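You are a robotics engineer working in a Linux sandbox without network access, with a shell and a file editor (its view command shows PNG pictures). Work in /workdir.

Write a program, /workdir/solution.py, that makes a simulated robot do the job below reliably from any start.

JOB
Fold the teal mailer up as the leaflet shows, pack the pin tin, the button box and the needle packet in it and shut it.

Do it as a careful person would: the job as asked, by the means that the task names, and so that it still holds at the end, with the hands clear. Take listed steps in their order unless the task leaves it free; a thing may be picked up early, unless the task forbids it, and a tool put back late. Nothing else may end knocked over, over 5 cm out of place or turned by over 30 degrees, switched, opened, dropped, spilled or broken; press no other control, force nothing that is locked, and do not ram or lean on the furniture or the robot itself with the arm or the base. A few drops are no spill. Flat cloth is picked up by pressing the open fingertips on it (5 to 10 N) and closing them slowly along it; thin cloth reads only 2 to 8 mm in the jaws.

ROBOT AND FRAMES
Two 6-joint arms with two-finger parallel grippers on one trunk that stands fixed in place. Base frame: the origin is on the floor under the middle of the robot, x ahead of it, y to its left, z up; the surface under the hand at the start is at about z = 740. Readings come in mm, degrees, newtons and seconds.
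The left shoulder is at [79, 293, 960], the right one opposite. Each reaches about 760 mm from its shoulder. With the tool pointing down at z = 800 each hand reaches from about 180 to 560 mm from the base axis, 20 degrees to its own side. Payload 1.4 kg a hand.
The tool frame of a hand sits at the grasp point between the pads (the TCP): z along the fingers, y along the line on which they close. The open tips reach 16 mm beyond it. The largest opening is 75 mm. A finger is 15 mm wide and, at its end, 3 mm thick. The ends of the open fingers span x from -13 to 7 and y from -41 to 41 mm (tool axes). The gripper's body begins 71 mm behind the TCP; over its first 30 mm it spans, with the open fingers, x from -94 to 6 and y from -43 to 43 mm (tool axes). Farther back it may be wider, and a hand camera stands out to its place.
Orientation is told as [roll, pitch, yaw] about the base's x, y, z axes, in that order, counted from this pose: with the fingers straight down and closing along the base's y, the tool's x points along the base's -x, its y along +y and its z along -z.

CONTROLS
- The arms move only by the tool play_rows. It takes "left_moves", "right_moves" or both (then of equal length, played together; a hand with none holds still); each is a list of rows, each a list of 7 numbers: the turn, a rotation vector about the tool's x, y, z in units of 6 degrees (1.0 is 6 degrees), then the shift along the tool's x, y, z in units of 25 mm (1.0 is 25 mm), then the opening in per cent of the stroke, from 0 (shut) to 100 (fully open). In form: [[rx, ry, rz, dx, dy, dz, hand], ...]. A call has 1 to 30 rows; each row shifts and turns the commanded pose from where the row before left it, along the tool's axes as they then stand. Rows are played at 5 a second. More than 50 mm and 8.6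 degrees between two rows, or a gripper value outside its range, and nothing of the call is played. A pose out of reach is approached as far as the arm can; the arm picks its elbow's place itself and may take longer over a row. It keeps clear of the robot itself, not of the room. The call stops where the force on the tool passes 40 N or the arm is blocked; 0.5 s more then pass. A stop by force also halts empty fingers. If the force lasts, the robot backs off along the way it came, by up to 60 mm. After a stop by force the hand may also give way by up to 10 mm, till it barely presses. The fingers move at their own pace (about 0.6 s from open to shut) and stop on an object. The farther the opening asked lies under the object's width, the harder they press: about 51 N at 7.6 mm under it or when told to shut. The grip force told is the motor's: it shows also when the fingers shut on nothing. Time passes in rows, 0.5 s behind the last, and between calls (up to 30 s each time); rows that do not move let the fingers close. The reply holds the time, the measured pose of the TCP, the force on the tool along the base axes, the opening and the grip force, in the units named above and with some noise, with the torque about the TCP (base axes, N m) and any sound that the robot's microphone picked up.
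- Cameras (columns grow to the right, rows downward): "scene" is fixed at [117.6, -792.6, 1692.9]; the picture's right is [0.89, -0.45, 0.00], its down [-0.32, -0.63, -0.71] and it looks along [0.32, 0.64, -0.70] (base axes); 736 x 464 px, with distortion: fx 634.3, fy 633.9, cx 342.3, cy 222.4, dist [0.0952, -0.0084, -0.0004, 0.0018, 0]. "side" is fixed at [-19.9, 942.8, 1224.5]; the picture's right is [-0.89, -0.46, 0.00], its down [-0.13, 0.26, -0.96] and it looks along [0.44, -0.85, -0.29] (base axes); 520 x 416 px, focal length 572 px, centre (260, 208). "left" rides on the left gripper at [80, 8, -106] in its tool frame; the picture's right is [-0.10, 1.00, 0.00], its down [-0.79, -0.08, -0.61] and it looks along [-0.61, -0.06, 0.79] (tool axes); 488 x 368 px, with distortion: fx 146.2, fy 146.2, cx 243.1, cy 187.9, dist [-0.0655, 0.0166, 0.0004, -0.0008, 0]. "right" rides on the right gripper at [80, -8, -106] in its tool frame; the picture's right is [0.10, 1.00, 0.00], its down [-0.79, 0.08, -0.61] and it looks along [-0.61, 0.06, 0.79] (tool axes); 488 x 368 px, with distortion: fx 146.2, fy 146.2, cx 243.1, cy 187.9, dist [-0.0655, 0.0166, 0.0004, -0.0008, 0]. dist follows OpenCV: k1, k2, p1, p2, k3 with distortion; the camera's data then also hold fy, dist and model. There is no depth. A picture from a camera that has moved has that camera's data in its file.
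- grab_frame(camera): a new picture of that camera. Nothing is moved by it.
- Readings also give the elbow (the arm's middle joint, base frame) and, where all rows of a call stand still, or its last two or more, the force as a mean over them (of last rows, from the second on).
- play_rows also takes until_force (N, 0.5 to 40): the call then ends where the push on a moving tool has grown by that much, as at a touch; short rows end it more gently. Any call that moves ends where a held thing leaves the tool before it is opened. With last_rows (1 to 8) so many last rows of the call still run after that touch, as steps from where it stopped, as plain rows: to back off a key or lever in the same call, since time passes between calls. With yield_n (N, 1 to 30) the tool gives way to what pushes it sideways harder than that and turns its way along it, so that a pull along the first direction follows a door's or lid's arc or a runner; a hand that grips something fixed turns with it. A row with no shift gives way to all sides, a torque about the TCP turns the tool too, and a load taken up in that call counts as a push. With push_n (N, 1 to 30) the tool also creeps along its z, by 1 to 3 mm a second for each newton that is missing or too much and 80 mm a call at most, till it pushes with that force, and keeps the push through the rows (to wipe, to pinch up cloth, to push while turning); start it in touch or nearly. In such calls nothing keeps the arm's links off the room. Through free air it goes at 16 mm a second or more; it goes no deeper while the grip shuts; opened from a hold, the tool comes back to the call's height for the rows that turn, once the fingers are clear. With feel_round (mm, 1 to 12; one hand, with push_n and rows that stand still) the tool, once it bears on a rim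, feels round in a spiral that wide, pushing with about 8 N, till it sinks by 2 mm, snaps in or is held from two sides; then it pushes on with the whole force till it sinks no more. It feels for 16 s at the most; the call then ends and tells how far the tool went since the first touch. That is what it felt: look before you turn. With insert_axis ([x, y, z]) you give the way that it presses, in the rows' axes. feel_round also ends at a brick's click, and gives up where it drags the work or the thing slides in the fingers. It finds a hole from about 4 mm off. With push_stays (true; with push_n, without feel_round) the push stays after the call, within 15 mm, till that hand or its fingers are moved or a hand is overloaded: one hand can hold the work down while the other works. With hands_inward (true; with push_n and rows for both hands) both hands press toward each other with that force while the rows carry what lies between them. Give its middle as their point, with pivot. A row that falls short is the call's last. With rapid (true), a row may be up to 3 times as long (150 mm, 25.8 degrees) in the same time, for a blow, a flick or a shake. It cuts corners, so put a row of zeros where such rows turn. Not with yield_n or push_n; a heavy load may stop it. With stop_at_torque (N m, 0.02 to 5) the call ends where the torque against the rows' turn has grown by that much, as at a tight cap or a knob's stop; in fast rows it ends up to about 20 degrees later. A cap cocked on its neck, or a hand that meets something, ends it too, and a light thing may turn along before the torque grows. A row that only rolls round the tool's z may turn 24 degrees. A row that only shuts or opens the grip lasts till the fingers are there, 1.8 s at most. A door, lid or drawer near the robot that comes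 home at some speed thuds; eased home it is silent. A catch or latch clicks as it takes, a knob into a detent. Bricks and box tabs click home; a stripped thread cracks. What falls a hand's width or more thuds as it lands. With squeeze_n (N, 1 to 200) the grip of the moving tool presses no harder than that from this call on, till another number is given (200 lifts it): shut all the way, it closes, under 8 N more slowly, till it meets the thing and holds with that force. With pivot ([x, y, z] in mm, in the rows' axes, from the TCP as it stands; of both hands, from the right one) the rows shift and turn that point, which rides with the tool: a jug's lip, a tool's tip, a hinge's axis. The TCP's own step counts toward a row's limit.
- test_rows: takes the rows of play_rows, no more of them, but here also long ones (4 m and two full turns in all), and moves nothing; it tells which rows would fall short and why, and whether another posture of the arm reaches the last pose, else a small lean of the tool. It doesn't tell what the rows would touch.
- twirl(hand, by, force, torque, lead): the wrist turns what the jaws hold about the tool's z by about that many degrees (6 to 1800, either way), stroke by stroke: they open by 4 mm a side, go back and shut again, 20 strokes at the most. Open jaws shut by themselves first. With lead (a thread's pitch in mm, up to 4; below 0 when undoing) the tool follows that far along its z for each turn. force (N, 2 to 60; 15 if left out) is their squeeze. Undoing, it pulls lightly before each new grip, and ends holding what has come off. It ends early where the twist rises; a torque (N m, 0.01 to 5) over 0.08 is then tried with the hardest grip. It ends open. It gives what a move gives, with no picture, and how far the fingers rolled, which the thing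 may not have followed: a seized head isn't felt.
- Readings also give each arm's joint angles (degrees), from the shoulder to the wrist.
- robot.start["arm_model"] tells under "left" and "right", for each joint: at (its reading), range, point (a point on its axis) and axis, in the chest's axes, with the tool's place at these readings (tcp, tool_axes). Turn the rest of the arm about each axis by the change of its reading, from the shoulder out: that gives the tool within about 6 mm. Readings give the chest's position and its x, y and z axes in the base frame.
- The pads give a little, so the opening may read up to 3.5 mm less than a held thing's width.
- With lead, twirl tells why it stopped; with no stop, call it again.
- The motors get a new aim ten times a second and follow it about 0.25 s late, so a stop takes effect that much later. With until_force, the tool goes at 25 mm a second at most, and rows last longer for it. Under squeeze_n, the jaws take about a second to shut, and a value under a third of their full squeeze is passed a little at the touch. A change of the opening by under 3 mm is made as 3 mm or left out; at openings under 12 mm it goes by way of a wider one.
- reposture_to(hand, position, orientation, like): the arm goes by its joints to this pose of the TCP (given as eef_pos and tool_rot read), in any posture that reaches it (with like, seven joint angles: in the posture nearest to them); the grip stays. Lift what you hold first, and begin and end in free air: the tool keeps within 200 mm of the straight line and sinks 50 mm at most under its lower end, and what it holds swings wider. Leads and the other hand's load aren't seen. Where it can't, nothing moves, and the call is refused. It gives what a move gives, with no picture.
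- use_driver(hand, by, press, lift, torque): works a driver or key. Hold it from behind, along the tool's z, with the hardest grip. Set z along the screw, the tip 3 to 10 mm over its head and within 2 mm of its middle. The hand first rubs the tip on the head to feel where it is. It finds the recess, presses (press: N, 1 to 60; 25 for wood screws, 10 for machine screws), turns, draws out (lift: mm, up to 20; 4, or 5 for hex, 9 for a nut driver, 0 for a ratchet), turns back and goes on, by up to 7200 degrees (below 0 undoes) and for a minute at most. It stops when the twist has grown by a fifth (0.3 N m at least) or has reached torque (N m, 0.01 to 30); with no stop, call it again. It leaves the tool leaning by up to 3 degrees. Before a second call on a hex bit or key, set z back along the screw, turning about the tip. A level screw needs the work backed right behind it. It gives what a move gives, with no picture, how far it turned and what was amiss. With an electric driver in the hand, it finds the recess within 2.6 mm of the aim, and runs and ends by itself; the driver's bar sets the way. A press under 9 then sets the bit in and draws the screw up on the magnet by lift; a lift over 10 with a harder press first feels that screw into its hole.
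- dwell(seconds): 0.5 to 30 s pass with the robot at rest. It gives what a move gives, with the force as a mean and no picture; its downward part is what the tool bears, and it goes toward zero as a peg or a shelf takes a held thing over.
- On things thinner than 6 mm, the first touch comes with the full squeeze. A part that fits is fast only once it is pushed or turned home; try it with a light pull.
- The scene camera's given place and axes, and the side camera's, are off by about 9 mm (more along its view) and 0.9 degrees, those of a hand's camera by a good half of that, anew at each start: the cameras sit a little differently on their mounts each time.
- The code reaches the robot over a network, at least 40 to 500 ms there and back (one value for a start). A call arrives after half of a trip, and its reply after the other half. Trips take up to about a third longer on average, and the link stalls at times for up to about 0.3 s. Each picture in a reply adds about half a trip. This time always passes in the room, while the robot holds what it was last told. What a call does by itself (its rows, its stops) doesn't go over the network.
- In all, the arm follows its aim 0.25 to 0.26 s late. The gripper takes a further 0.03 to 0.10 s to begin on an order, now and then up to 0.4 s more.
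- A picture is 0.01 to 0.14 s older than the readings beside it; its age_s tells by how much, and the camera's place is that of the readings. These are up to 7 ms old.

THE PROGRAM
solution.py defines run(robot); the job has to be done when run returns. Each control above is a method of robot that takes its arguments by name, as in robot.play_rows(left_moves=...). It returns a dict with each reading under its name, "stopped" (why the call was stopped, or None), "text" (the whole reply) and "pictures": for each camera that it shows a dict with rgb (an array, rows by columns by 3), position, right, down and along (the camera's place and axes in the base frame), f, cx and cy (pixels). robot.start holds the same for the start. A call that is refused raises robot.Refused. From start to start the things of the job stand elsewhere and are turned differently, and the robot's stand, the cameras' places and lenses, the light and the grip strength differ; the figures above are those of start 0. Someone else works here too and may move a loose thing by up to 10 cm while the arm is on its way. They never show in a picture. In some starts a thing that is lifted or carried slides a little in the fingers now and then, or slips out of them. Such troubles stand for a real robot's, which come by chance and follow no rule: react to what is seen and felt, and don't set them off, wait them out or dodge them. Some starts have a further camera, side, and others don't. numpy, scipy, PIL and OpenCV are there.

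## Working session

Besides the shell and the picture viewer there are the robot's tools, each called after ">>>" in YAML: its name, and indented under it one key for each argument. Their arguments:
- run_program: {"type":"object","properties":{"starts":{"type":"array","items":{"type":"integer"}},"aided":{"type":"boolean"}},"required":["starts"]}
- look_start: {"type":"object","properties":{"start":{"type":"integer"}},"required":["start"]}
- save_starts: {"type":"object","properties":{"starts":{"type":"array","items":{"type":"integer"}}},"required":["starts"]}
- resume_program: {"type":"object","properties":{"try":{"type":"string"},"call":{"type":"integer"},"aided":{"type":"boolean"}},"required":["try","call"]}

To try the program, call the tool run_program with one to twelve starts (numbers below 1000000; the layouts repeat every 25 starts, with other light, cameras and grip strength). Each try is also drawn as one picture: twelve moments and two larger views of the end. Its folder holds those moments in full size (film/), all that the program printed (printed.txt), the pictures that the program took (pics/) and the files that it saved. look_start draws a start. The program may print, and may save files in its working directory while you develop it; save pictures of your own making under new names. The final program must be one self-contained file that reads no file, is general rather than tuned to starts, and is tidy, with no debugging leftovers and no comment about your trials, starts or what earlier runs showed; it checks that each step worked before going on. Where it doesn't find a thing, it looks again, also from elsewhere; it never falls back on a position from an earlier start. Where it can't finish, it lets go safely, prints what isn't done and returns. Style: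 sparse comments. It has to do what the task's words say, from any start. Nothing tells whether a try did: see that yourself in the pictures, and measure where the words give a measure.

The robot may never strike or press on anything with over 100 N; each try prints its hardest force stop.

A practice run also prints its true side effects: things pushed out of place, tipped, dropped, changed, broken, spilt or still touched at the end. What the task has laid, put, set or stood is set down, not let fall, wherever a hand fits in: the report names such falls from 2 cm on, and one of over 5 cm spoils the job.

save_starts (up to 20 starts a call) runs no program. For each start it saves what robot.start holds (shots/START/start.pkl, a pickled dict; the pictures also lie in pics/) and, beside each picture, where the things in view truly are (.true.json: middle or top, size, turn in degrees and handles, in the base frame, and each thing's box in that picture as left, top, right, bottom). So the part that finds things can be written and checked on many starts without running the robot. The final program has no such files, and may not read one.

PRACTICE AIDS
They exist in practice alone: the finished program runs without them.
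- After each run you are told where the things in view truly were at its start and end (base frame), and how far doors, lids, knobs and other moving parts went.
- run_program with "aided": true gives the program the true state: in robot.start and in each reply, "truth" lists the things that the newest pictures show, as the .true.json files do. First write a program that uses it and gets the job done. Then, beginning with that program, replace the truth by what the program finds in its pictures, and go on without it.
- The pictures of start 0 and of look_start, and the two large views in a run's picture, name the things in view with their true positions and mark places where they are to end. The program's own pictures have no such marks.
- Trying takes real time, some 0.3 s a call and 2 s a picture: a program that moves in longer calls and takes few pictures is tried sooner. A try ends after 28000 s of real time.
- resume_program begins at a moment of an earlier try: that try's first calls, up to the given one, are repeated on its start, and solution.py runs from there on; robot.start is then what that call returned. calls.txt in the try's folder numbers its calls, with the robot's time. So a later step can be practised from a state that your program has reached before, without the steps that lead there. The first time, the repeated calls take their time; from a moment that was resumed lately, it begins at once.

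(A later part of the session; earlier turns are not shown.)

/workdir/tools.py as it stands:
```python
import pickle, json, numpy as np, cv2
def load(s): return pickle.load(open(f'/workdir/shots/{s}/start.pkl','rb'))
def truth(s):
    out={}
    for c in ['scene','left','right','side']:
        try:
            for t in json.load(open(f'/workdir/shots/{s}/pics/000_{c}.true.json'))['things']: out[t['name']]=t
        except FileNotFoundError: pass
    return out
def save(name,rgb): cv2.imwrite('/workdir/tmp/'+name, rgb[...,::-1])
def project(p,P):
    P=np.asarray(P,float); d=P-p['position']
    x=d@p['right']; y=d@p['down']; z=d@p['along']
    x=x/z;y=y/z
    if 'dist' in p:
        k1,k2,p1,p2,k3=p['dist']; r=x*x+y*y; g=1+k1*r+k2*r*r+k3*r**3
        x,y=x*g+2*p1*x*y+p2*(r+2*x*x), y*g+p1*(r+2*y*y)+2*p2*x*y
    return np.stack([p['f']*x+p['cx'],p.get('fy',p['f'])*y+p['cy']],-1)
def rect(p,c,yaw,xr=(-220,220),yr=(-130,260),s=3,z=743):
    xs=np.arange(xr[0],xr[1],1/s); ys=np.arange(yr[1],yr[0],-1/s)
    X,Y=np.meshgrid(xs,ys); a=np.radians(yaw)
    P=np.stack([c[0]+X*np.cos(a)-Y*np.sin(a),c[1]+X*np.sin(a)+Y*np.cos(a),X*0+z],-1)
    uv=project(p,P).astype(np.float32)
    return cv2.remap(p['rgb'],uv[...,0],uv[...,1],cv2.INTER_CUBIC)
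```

View /workdir/runs/003_start4/film.png

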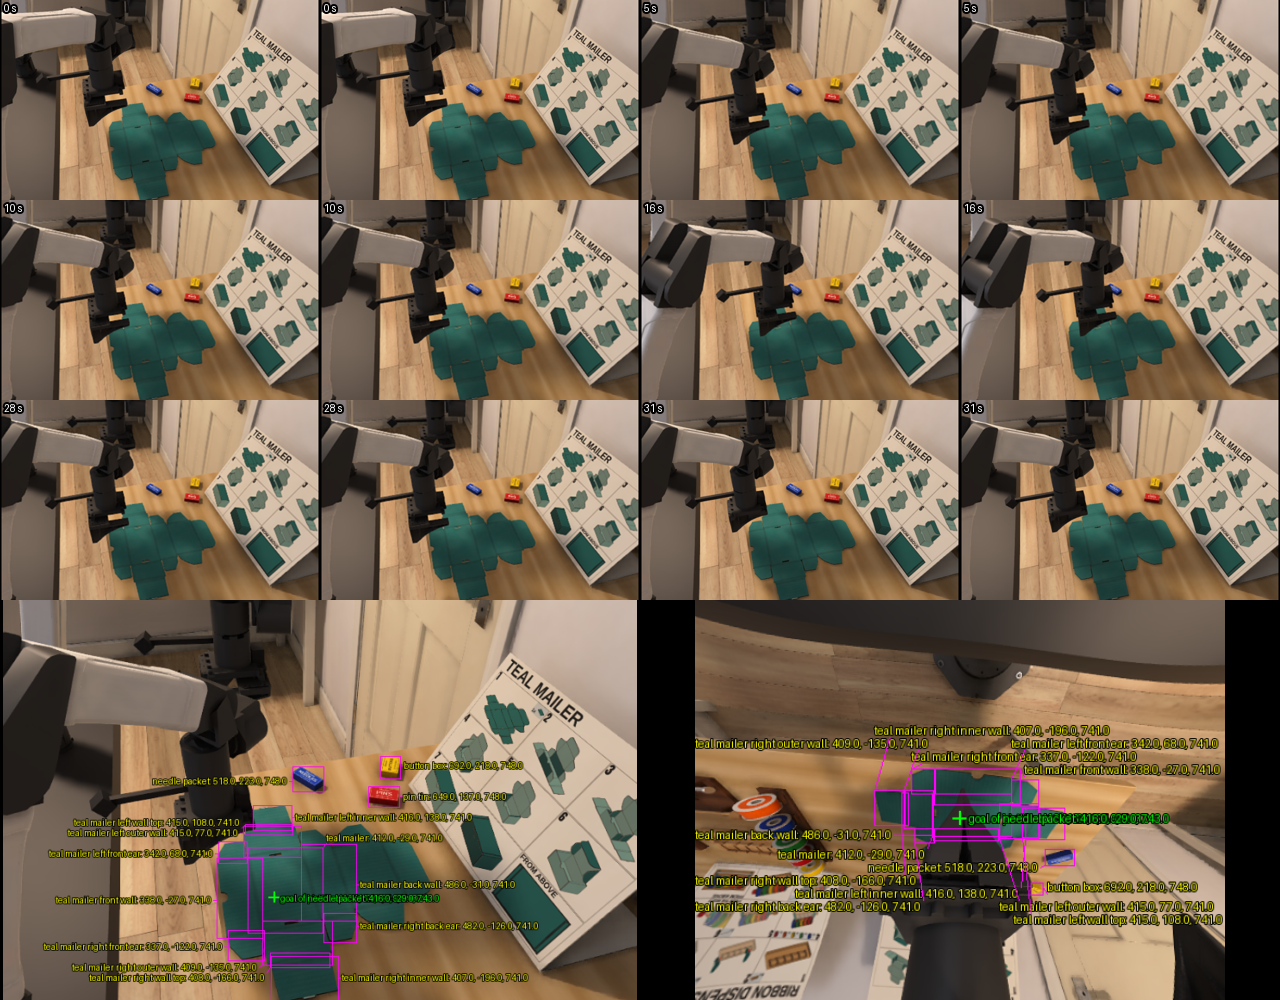

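```bash
cd /workdir; cat > kin.py <<'E'
import numpy as np
from scipy.spatial.transform import Rotation as Rot
DOWN=np.diag([-1.,1.,-1.])
def rv(v): return Rot.from_rotvec(v).as_matrix()
def rot(axis,deg):
    a=np.asarray(axis,float); return rv(a/np.linalg.norm(a)*np.radians(deg))
def logr(R): return Rot.from_matrix(R).as_rotvec()
def pose(R,p):
    T=np.eye(4); T[:3,:3]=R; T[:3,3]=p; return T
def inv(T): return pose(T[:3,:3].T,-T[:3,:3].T@T[:3,3])
def rpy(a): return Rot.from_euler('xyz',a,degrees=True).as_matrix()@DOWN
def to_rpy(R): return Rot.from_matrix(R@DOWN).as_euler('xyz',degrees=True)
def read_pose(r,h): return pose(rpy(r[h+'_tool_rot']),r[h+'_eef_pos'])
J=[0,1,3,4,5,6]
class Chain:
    def __init__(s,start,h):
        m=start['arm_model'][h]
        s.q0=np.radians(np.array(m['at'])[J]); s.lim=np.radians(np.array(m['range'])[J])
        s.pt=np.array(m['point'])[J]+[0,0,960.]; s.ax=np.array(m['axis'])[J]; s.ax/=np.linalg.norm(s.ax,axis=1)[:,None]
        u,_,v=np.linalg.svd(np.array(m['tool_axes']).T)
        s.T0=pose(u@v,np.array(m['tcp'])+[0,0,960.])
        s.K=[np.array([[0,-a[2],a[1]],[a[2],0,-a[0]],[-a[1],a[0],0]]) for a in s.ax]
        s.K2=[k@k for k in s.K]
    def fk(s,q,full=False):
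        R=np.eye(3); p=np.zeros(3); ax=[];pt=[];Ts=[]
        for i in range(6):
            ax.append(R@s.ax[i]); pt.append(R@s.pt[i]+p)
            d=q[i]-s.q0[i]; Ri=np.eye(3)+np.sin(d)*s.K[i]+(1-np.cos(d))*s.K2[i]
            p=p+R@(s.pt[i]-Ri@s.pt[i]); R=R@Ri
            if full: Ts.append(pose(R,p))
        T=pose(R,p)@s.T0
        return (T,np.array(ax),np.array(pt),Ts) if full else T
    def ik(s,T,q=None,n=40):
        q=s.q0.copy() if q is None else q.copy()
        for _ in range(n):
            F,ax,pt,_=s.fk(q,True)
            e=np.r_[T[:3,3]-F[:3,3],200*logr(T[:3,:3]@F[:3,:3].T)]
            if np.linalg.norm(e)<0.05: break
            Jm=np.c_[np.cross(ax,F[:3,3]-pt),200*ax].T
            dq=Jm.T@np.linalg.solve(Jm@Jm.T+25*np.eye(6),e)
            dq*=min(1,0.4/np.abs(dq).max())
            q=np.clip(q+dq,s.lim[:,0],s.lim[:,1])
        return q,np.linalg.norm(e)
    def margin(s,q): return np.degrees(np.minimum(q-s.lim[:,0],s.lim[:,1]-q)).min()
def interp(A,B,t):
    return pose(A[:3,:3]@rv(t*logr(A[:3,:3].T@B[:3,:3])),A[:3,3]+t*(B[:3,3]-A[:3,3]))
def row(A,B,g):
    D=inv(A)@B
    return [*map(float,np.degrees(logr(D[:3,:3]))/6),*map(float,D[:3,3]/25),float(g)]
E
cat > solution.py <<'E'
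import sys,pickle; sys.path.insert(0,'/workdir')
from kin import *
def run(robot):
    s=robot.start; cam=s['pictures']['scene']; ch=Chain(s,'right')
    c=cam['position']+cam['along']*300
    out=[]
    r=s
    up=-cam['down']; al=cam['along']; ri=cam['right']
    cands=[]
    def look(R,g,tag):
        T=pose(R,c+R[:,2]*40)
        best=None
        for seed in range(8):
            q,e=ch.ik(T,np.random.uniform(ch.lim[:,0],ch.lim[:,1]) if seed else None)
            if e<1: best=q;break
        if best is None: print(tag,'no ik'); return False
        try:
            r=robot.reposture_to(hand='right',position=T[:3,3].tolist(),orientation=to_rpy(R).tolist())
        except robot.Refused as e:
            print(tag,e); return False
        for gg in g:
            r=robot.play_rows(right_moves=[[0,0,0,0,0,0,gg]]*4)
            p=robot.grab_frame(camera='scene')['pictures']['scene']
            out.append((tag,gg,read_pose(r,'right'),p)); print(tag,gg,r['right_eef_pos'],r['right_tool_rot'],r['right_gripper_width'])
        return True
    robot.play_rows(right_moves=[[0,0,0,0,0,-2*.99,100]]*3)
    for tag,ax,sg in [('y+',1,1),('y-',1,-1),('x+',0,1),('x-',0,-1),('z',2,-1)]:
        for a in [0,30,-30,60,-60,90,-90,120,-120,150,-150,180]:
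            v=rot(al,a)@ri
            if ax==1: R=np.c_[np.cross(sg*al,v),sg*al,v]
            elif ax==0: R=np.c_[sg*al,np.cross(v,sg*al),v]
            else: R=np.c_[v,np.cross(sg*al,v),sg*al]
            if look(R,[100,0],tag): break
    pickle.dump(out,open('g.pkl','wb'))
E
```

```text
(no output)
```

>>> run_program:
  starts: [4]

```text
start 4: the program ran to its end; ended at 22 s after 16 calls; force stops 0; side effects: none; picture: runs/004_start4/film.png
truly, at the start (base frame, mm): teal mailer middle [412.0, -29.0, 741.0], turned -91.0 degrees; pin tin middle [649.0, 137.0, 748.0], turned -26.0 degrees; teal mailer inside top [416.0, -29.0, 743.0], turned -91.0 degrees; button box middle [692.0, 218.0, 748.0], turned 62.0 degrees; needle packet middle [518.0, 223.0, 748.0], turned -57.0 degrees; teal mailer front wall middle [338.0, -27.0, 741.0], turned to 0.0 degrees (shut 90.0, open 0.0); teal mailer right front ear middle [337.0, -122.0, 741.0], turned to -0.0 degrees (shut 90.0, open 0.0); teal mailer left inner wall middle [416.0, 138.0, 741.0], turned to -0.0 degrees (shut 90.0, open 0.0); teal mailer left wall top middle [415.0, 108.0, 741.0], turned to -0.0 degrees (shut 90.0, open 0.0); teal mailer left front ear middle [342.0, 68.0, 741.0], turned to -0.0 degrees (shut 90.0, open 0.0); teal mailer left outer wall middle [415.0, 77.0, 741.0], turned to -0.0 degrees (shut 90.0, open 0.0); teal mailer right outer wall middle [409.0, -135.0, 741.0], turned to -0.0 degrees (shut 90.0, open 0.0); teal mailer right wall top middle [408.0, -166.0, 741.0], turned to -0.0 degrees (shut 90.0, open 0.0); teal mailer right inner wall middle [407.0, -196.0, 741.0], turned to -0.0 degrees (shut 90.0, open 0.0); teal mailer left back ear middle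 [487.0, 64.0, 741.0], turned to 0.0 degrees (shut 90.0, open 0.0); teal mailer back wall middle [486.0, -31.0, 741.0], turned to -0.0 degrees (shut 90.0, open 0.0)
truly, at the end (base frame, mm): teal mailer middle [412.0, -29.0, 741.0], turned -91.0 degrees; pin tin middle [649.0, 137.0, 748.0], turned -26.0 degrees; teal mailer inside top [416.0, -29.0, 743.0], turned -91.0 degrees; button box middle [692.0, 218.0, 748.0], turned 62.0 degrees; needle packet middle [518.0, 223.0, 748.0], turned -57.0 degrees; teal mailer left inner wall middle [416.0, 138.0, 741.0], turned to -0.0 degrees (shut 90.0, open 0.0); teal mailer left wall top middle [415.0, 108.0, 741.0], turned to -0.0 degrees (shut 90.0, open 0.0); teal mailer left front ear middle [342.0, 68.0, 741.0], turned to -0.0 degrees (shut 90.0, open 0.0); teal mailer left outer wall middle [415.0, 77.0, 741.0], turned to -0.0 degrees (shut 90.0, open 0.0); teal mailer left back ear middle [487.0, 64.0, 741.0], turned to 0.0 degrees (shut 90.0, open 0.0); teal mailer front wall middle [338.0, -27.0, 741.0], turned to 0.0 degrees (shut 90.0, open 0.0); teal mailer left lid wing middle [560.0, 54.0, 741.0], turned to 0.0 degrees (shut 90.0, open 0.0); teal mailer back wall middle [486.0, -31.0, 741.0], turned to -0.0 degrees (shut 90.0, open 0.0); teal mailer lid middle [558.0, -33.0, 741.0], turned to -0.0 degrees (shut 90.0, open 0.0); teal mailer right front ear middle [337.0, -122.0, 741.0], turned to -0.0 degrees (shut 90.0, open 0.0); teal mailer right outer wall middle [409.0, -135.0, 741.0], turned to -0.0 degrees (shut 90.0, open 0.0)
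truly, parts that move: teal mailer front wall turns from 90 (shut) to 0 (open) degrees: 0 at the start, 0 to 0 on the way, 0 at the end; teal mailer right front ear turns from 90 (shut) to 0 (open) degrees: -0 at the start, -0 to -0 on the way, -0 at the end; teal mailer left inner wall turns from 90 (shut) to 0 (open) degrees: -0 at the start, -0 to -0 on the way, -0 at the end; teal mailer left wall top turns from 90 (shut) to 0 (open) degrees: -0 at the start, -0 to -0 on the way, -0 at the end; teal mailer left front ear turns from 90 (shut) to 0 (open) degrees: -0 at the start, -0 to -0 on the way, -0 at the end; teal mailer left outer wall turns from 90 (shut) to 0 (open) degrees: -0 at the start, -0 to -0 on the way, -0 at the end; teal mailer right outer wall turns from 90 (shut) to 0 (open) degrees: -0 at the start, -0 to -0 on the way, -0 at the end; teal mailer right wall top turns from 90 (shut) to 0 (open) degrees: -0 at the start, -0 to -0 on the way, -0 at the end
y+ 100 [409.5, -372.9, 1253.7] [-89.6, -49.4, 75.5] 75.1
y+ 0 [409.2, -372.9, 1255.2] [-89.8, -49.4, 75.4] 0.0
y- no ik
y- no ik
y- no ik
y- no ik
y- no ik
y- no ik
y- no ik
y- no ik
y- no ik
y- no ik
y- no ik
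y- no ik
x+ 100 [409.3, -373.7, 1255.5] [89.8, -40.9, -104.5] 75.1
x+ 0 [409.4, -373.1, 1255.4] [89.9, -40.9, -104.4] 0.0
x- no ik
x- 100 [401.7, -383.7, 1239.7] [-60.2, 40.4, 75.5] 74.8
x- 0 [400.6, -384.6, 1239.8] [-60.0, 40.7, 75.6] 0.0
z no ik
z no ik
z no ik
z no ik
z no ik
z no ik
z no ik
z no ik
z no ik
z no ik
z no ik
z no ik
```

```bash
cd /workdir; python3 -c "
from tools import *
o=pickle.load(open('runs/004_start4/g.pkl','rb'))
ims=[]
for tag,g,T,p in o:
    im=p['rgb'].copy(); im=(255*(im/255.)**0.6).astype(np.uint8)
    for k,c in enumerate([(255,0,0),(0,255,0),(0,0,255)]):
        a=project(p,T[:3,3]); b=project(p,T[:3,3]+T[:3,k]*20)
        cv2.line(im,tuple(a.astype(int)),tuple(b.astype(int)),c,1)
    ims.append(im)
save('g.png',np.vstack([np.hstack(ims[i:i+2]) for i in (0,2,4)]))
"
```

```text
(no output)
```

View /workdir/tmp/g.png

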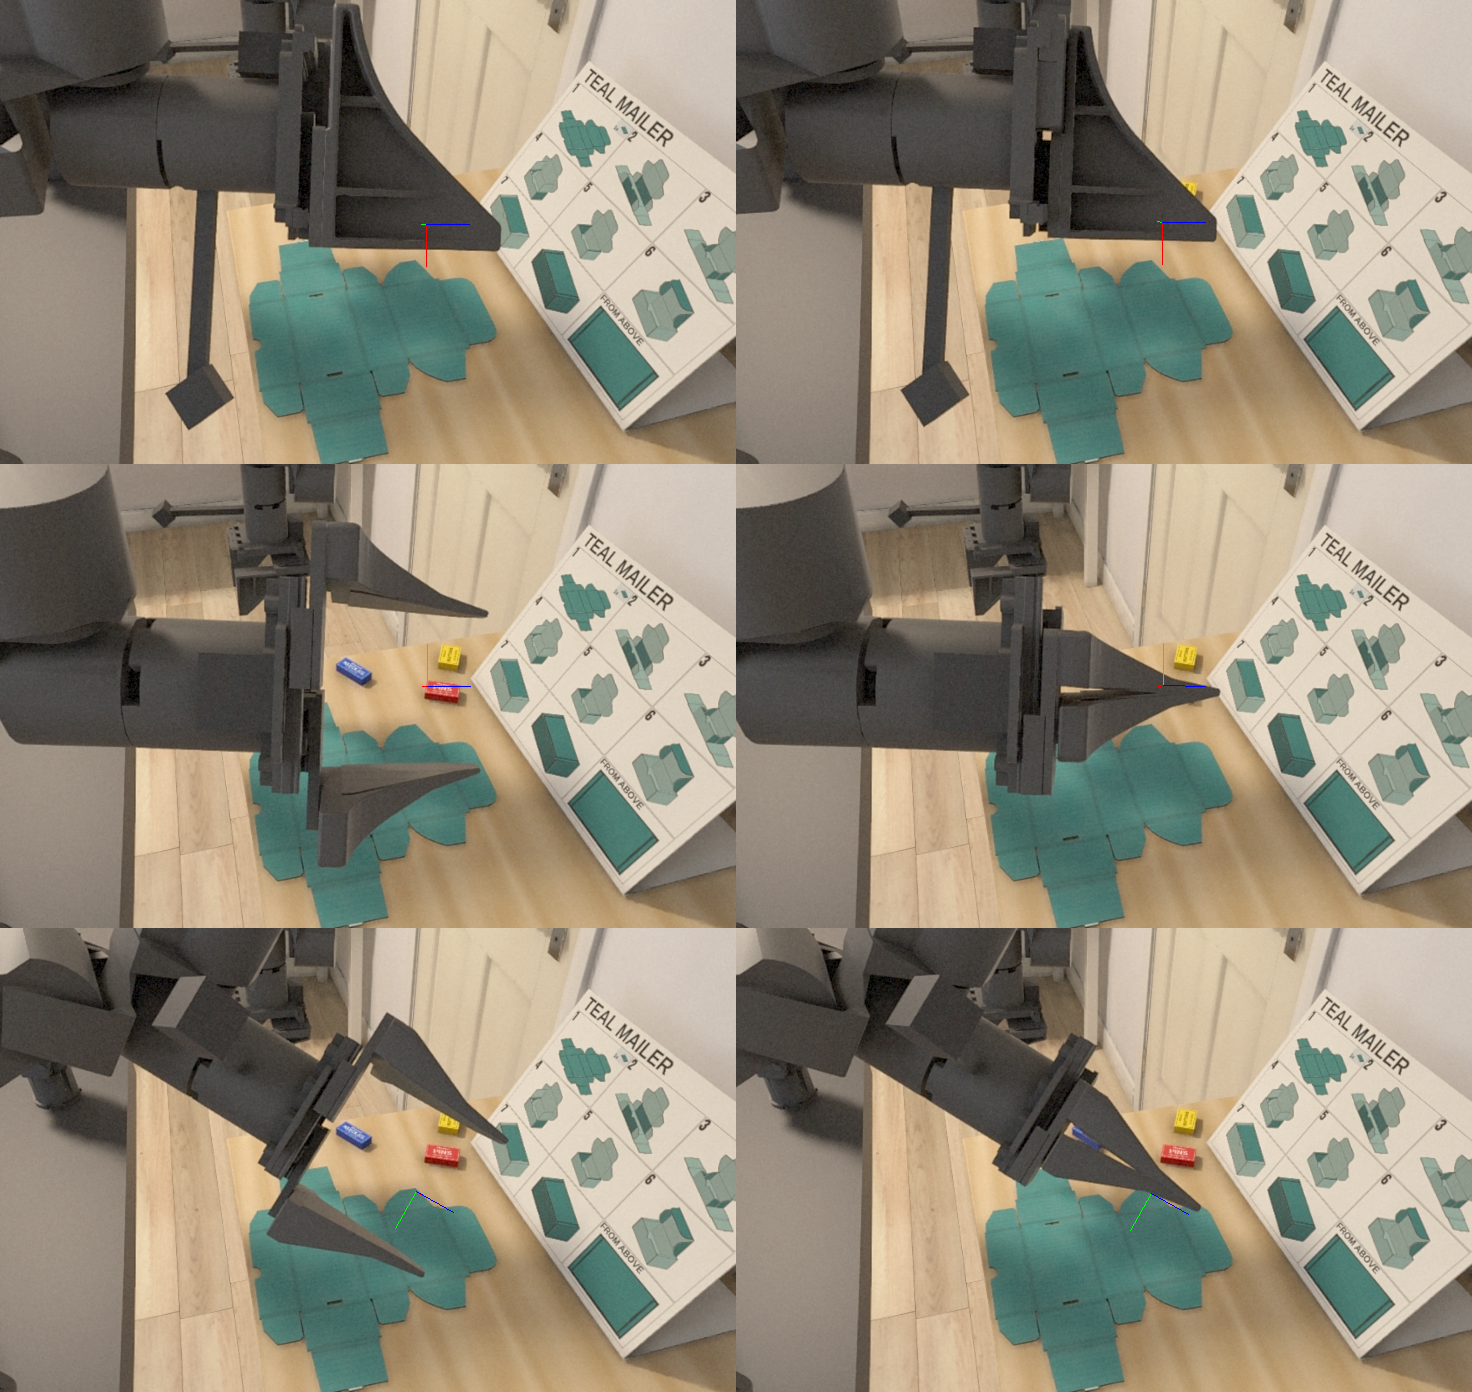

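```bash
cd /workdir; python3 -c "
from tools import *
o=pickle.load(open('runs/004_start4/g.pkl','rb'))
ims=[]
s=4
for i,ax,off in [(1,0,-8),(5,1,-5),(4,1,-5)]:
    tag,g,T,p=o[i]
    zs=np.arange(-190,40,1/s); us=np.arange(-110,100,1/s) if ax==0 else np.arange(-80,80,1/s)
    Z,U=np.meshgrid(zs,us)
    P=T[:3,3]+Z[...,None]*T[:3,2]+U[...,None]*T[:3,ax]+off*T[:3,1-ax]
    uv=project(p,P).astype(np.float32)
    im=cv2.remap(p['rgb'],uv[...,0],uv[...,1],cv2.INTER_CUBIC); im=(255*(im/255.)**0.6).astype(np.uint8)
    for z in range(-180,40,20):
        x=int((z-zs[0])*s); cv2.line(im,(x,0),(x,len(us)),(0,255,255),1); cv2.putText(im,str(z),(x+2,12),0,0.4,(255,255,0))
    for u in range(-100,100,20):
        y=int((u-us[0])*s); cv2.line(im,(0,y),(len(zs),y),(0,255,255),1); cv2.putText(im,str(u),(2,y-2),0,0.4,(255,255,0))
    ims.append(im)
b=np.vstack(ims[1:]); a=np.zeros_like(b); a[:len(ims[0])]=ims[0]
save('g.png',np.hstack([a,b]))
"
```

```text
(no output)
```

View /workdir/tmp/g.png

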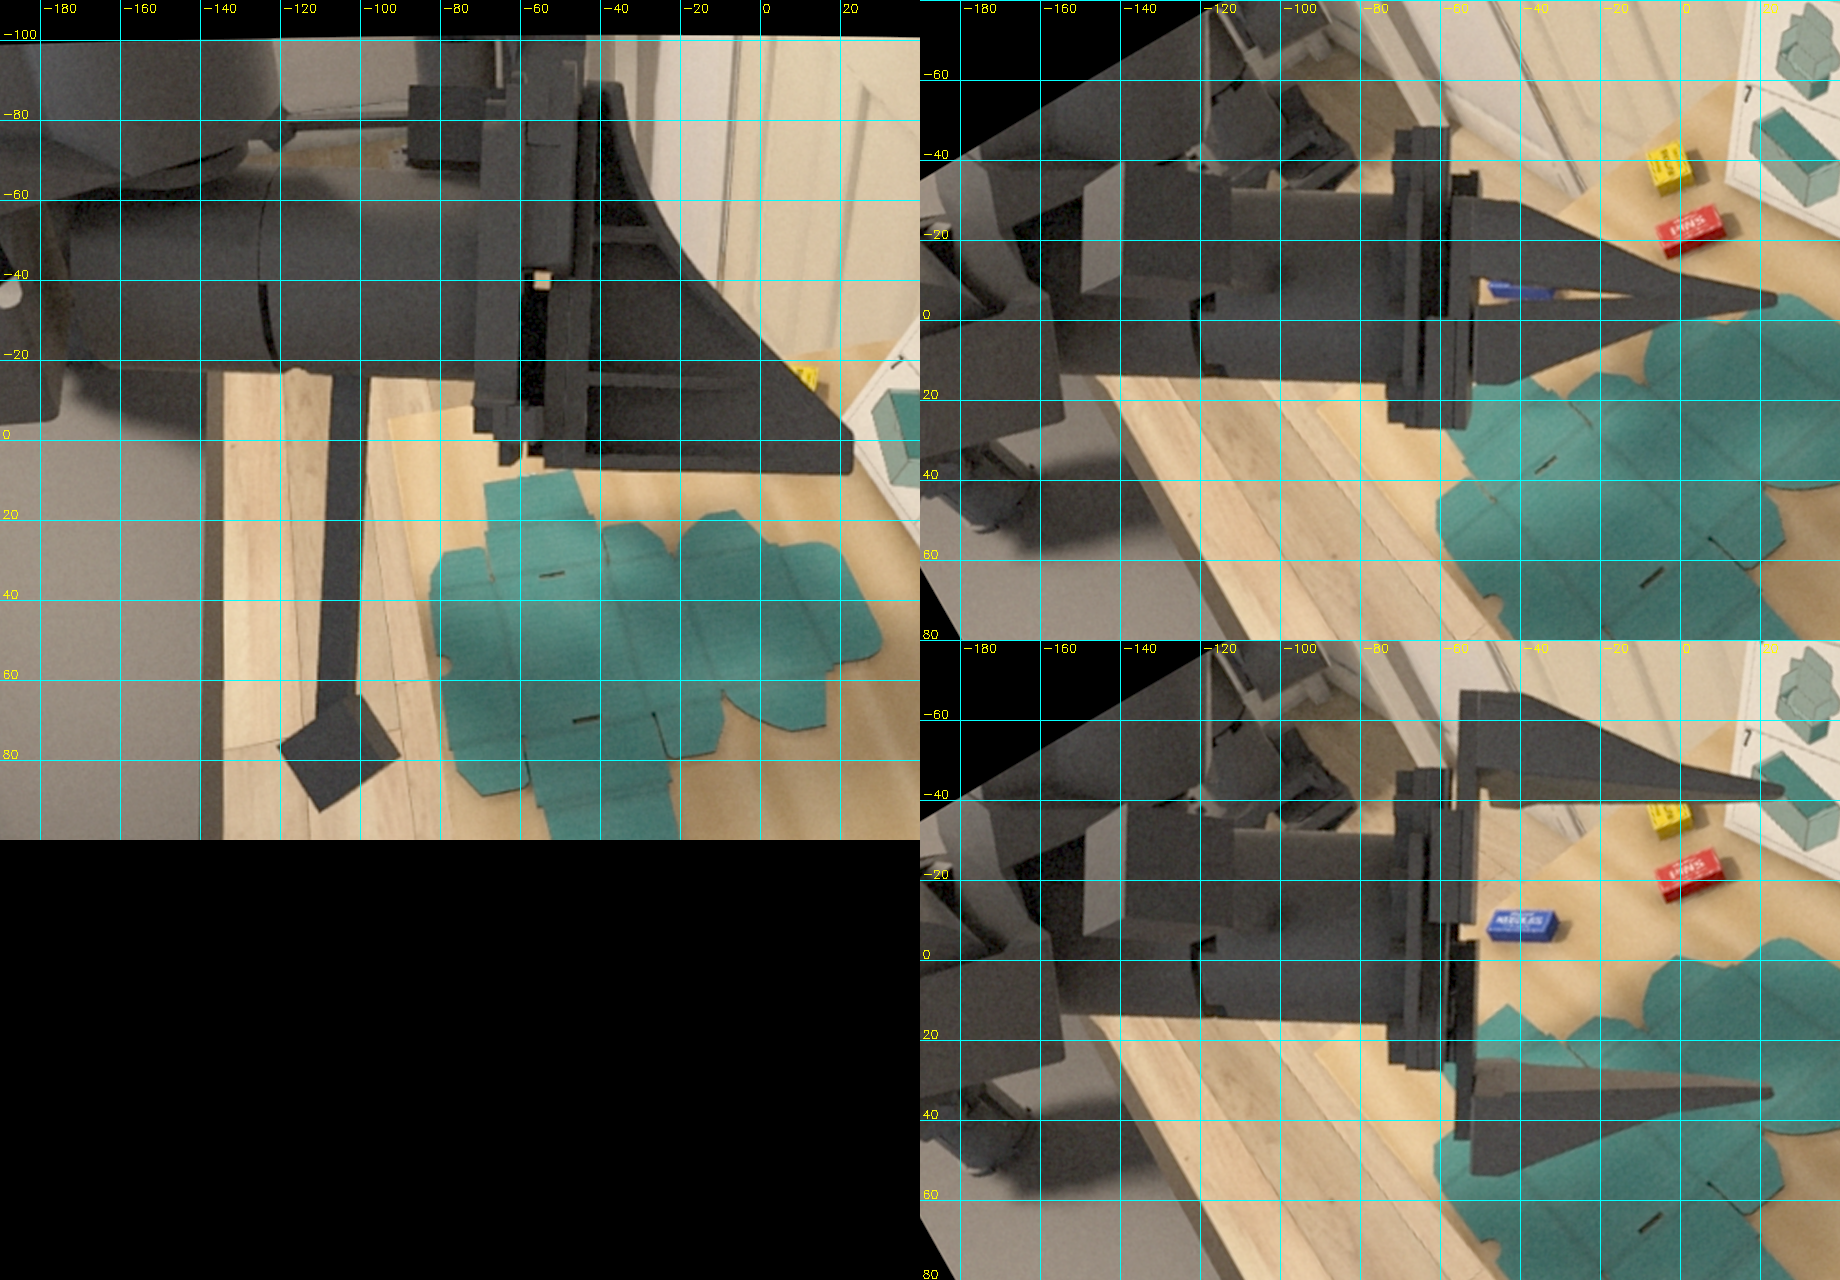

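```bash
cd /workdir; cat > tmp/tpl.py <<'E'
import sys; sys.path.insert(0,'/workdir')
from tools import *
def tealness(im):
    f=im.astype(np.float32)+3
    return np.clip(((f[...,1]+f[...,2])/2-f[...,0])/(f.sum(-1)/3)*2+0.4,0,1)
S=[18,4,7,8,14,16,17,2,3,21,22,11,9,13,19]
ims=[];Ws=[]
for s in S:
    m=truth(s)['teal mailer']; ims.append(rect(load(s)['pictures']['scene'],m['centre'],m['yaw'],z=742,yr=(-130,270)))
ref=tealness(ims[0]); out=[]
for s,im in zip(S,ims):
    t=tealness(im); W=np.eye(3,dtype=np.float32)
    for sg in (16,6,2):
        a=cv2.GaussianBlur(ref,(0,0),sg); b=cv2.GaussianBlur(t,(0,0),sg)
        cc,W=cv2.findTransformECC(a,b,W,cv2.MOTION_HOMOGRAPHY,(3,30,1e-5),None,1)
    print(s,cc); Ws.append(W)
g=np.array([[x,y] for x in range(100,1300,100) for y in range(100,1100,100)],np.float32)[None]
mean=np.median([cv2.perspectiveTransform(g,W) for W in Ws],0)
H,_=cv2.findHomography(mean,g)
for im,W in zip(ims,Ws): out.append(cv2.warpPerspective(im,W@H,im.shape[1::-1],flags=cv2.INTER_CUBIC|cv2.WARP_INVERSE_MAP))
avg=np.median(out,0).astype(np.uint8); np.save('/workdir/tmp/avg.npy',avg)
for x in range(-200,201,20):
    cv2.line(avg,((x+220)*3,0),((x+220)*3,1200),(255,255,255),1); cv2.putText(avg,str(x),((x+220)*3+2,12),0,0.4,(0,0,0))
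for y in range(-120,261,20):
    cv2.line(avg,(0,(270-y)*3),(1320,(270-y)*3),(255,255,255),1); cv2.putText(avg,str(y),(2,(270-y)*3-2),0,0.4,(0,0,0))
save('avg.png',avg)
E
python3 tmp/tpl.py
```

```text
18 1.0000008411209924
4 0.9582377897183477
7 0.9684126231587885
8 0.9511578466273185
14 0.9680082010710912
16 0.9523398694253008
17 0.9260004618289298
2 0.8771255975292658
3 0.9479006210926821
21 0.9740286596663182
22 0.9662319058744764
11 0.9706604470648864
9 0.9530354992923862
13 0.9682948542565097
19 0.9627586138291885
```

View /workdir/tmp/avg.png

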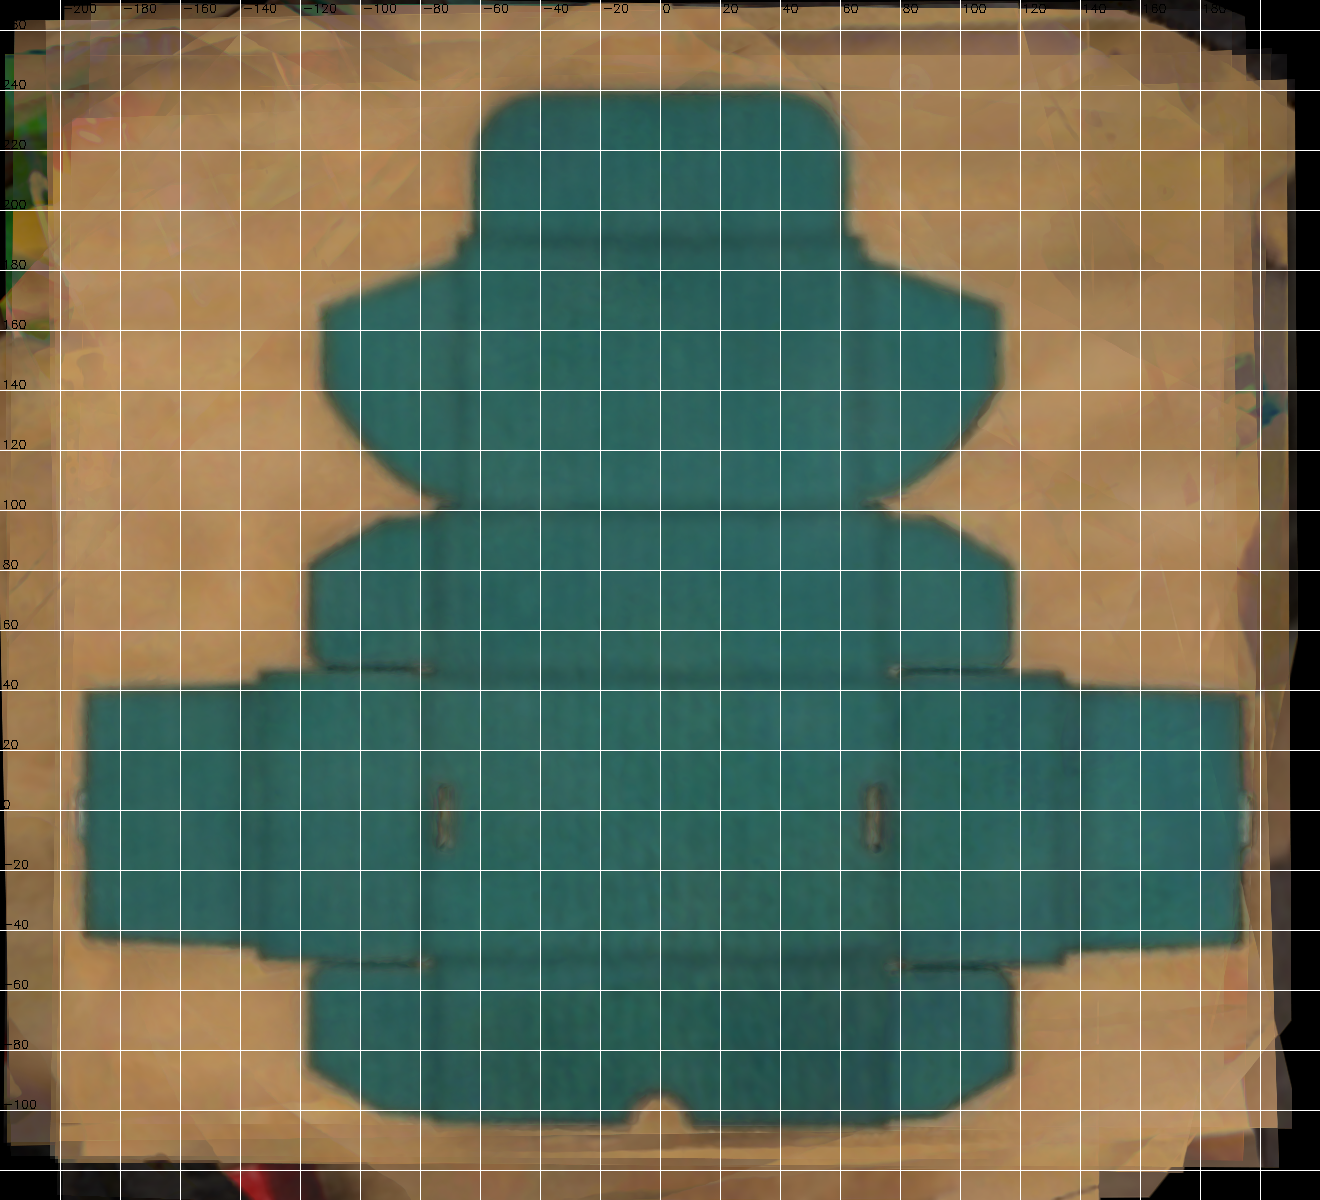

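```bash
cd /workdir; cat > solution.py <<'E'
import sys,pickle; sys.path.insert(0,'/workdir')
from kin import *
def run(robot):
    s=robot.start; rng=np.random.default_rng(0)
    m=[t for t in s['truth'] if t['name']=='teal mailer'][0]; c=np.array(m['centre'])
    cmd={h:read_pose(s,h) for h in ('left','right')}
    out=[]
    def go(h,T,g):
        A=cmd[h]; n=int(max(np.linalg.norm(T[:3,3]-A[:3,3])/30,np.degrees(np.linalg.norm(logr(A[:3,:3].T@T[:3,:3])))/8))+1
        P=[interp(A,T,i/n) for i in range(n+1)]
        rows=[row(P[i],P[i+1],g) for i in range(n)]+[[0]*6+[g]]*2
        for i in range(0,len(rows),30): r=robot.play_rows(**{h+'_moves':rows[i:i+30]})
        cmd[h]=T; M=read_pose(r,h)
        print(h,r['stopped'],np.round(M[:3,3]-T[:3,3],1),np.round(np.degrees(logr(M[:3,:3]@T[:3,:3].T)),1),r[h+'_joint angles'],r[h+'_contact_force'])
        return r
    home={'left':pose(rpy([0,0,0]),[330,330,950]),'right':pose(rpy([0,0,0]),[330,-330,950])}
    go('left',home['left'],100)
    for h,sg in (('right',1),('left',-1)):
        ch=Chain(s,h); n=0; q=ch.q0
        while n<18:
            T=pose(rpy([sg*rng.uniform(-15,40),rng.uniform(-40,25),sg*rng.uniform(-40,110)]),c+[rng.uniform(-80,80),rng.uniform(-100,100),rng.uniform(40,140)])
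            ok=True;qq=q
            for t in np.linspace(0,1,8):
                qq,e=ch.ik(interp(cmd[h],T,t),qq)
                if e>0.5 or ch.margin(qq)<4: ok=False;break
            if not ok: continue
            q=qq;n+=1
            r=go(h,T,100 if n%2 else 0)
            p=robot.grab_frame(camera=h)['pictures'][h]
            out.append((h,r,p,T))
        go(h,pose(cmd[h][:3,:3],[cmd[h][0,3],cmd[h][1,3],920]),100)
        go(h,home[h],100)
    pickle.dump((s,out),open('cal.pkl','wb'))
E
```

```text
(no output)
```

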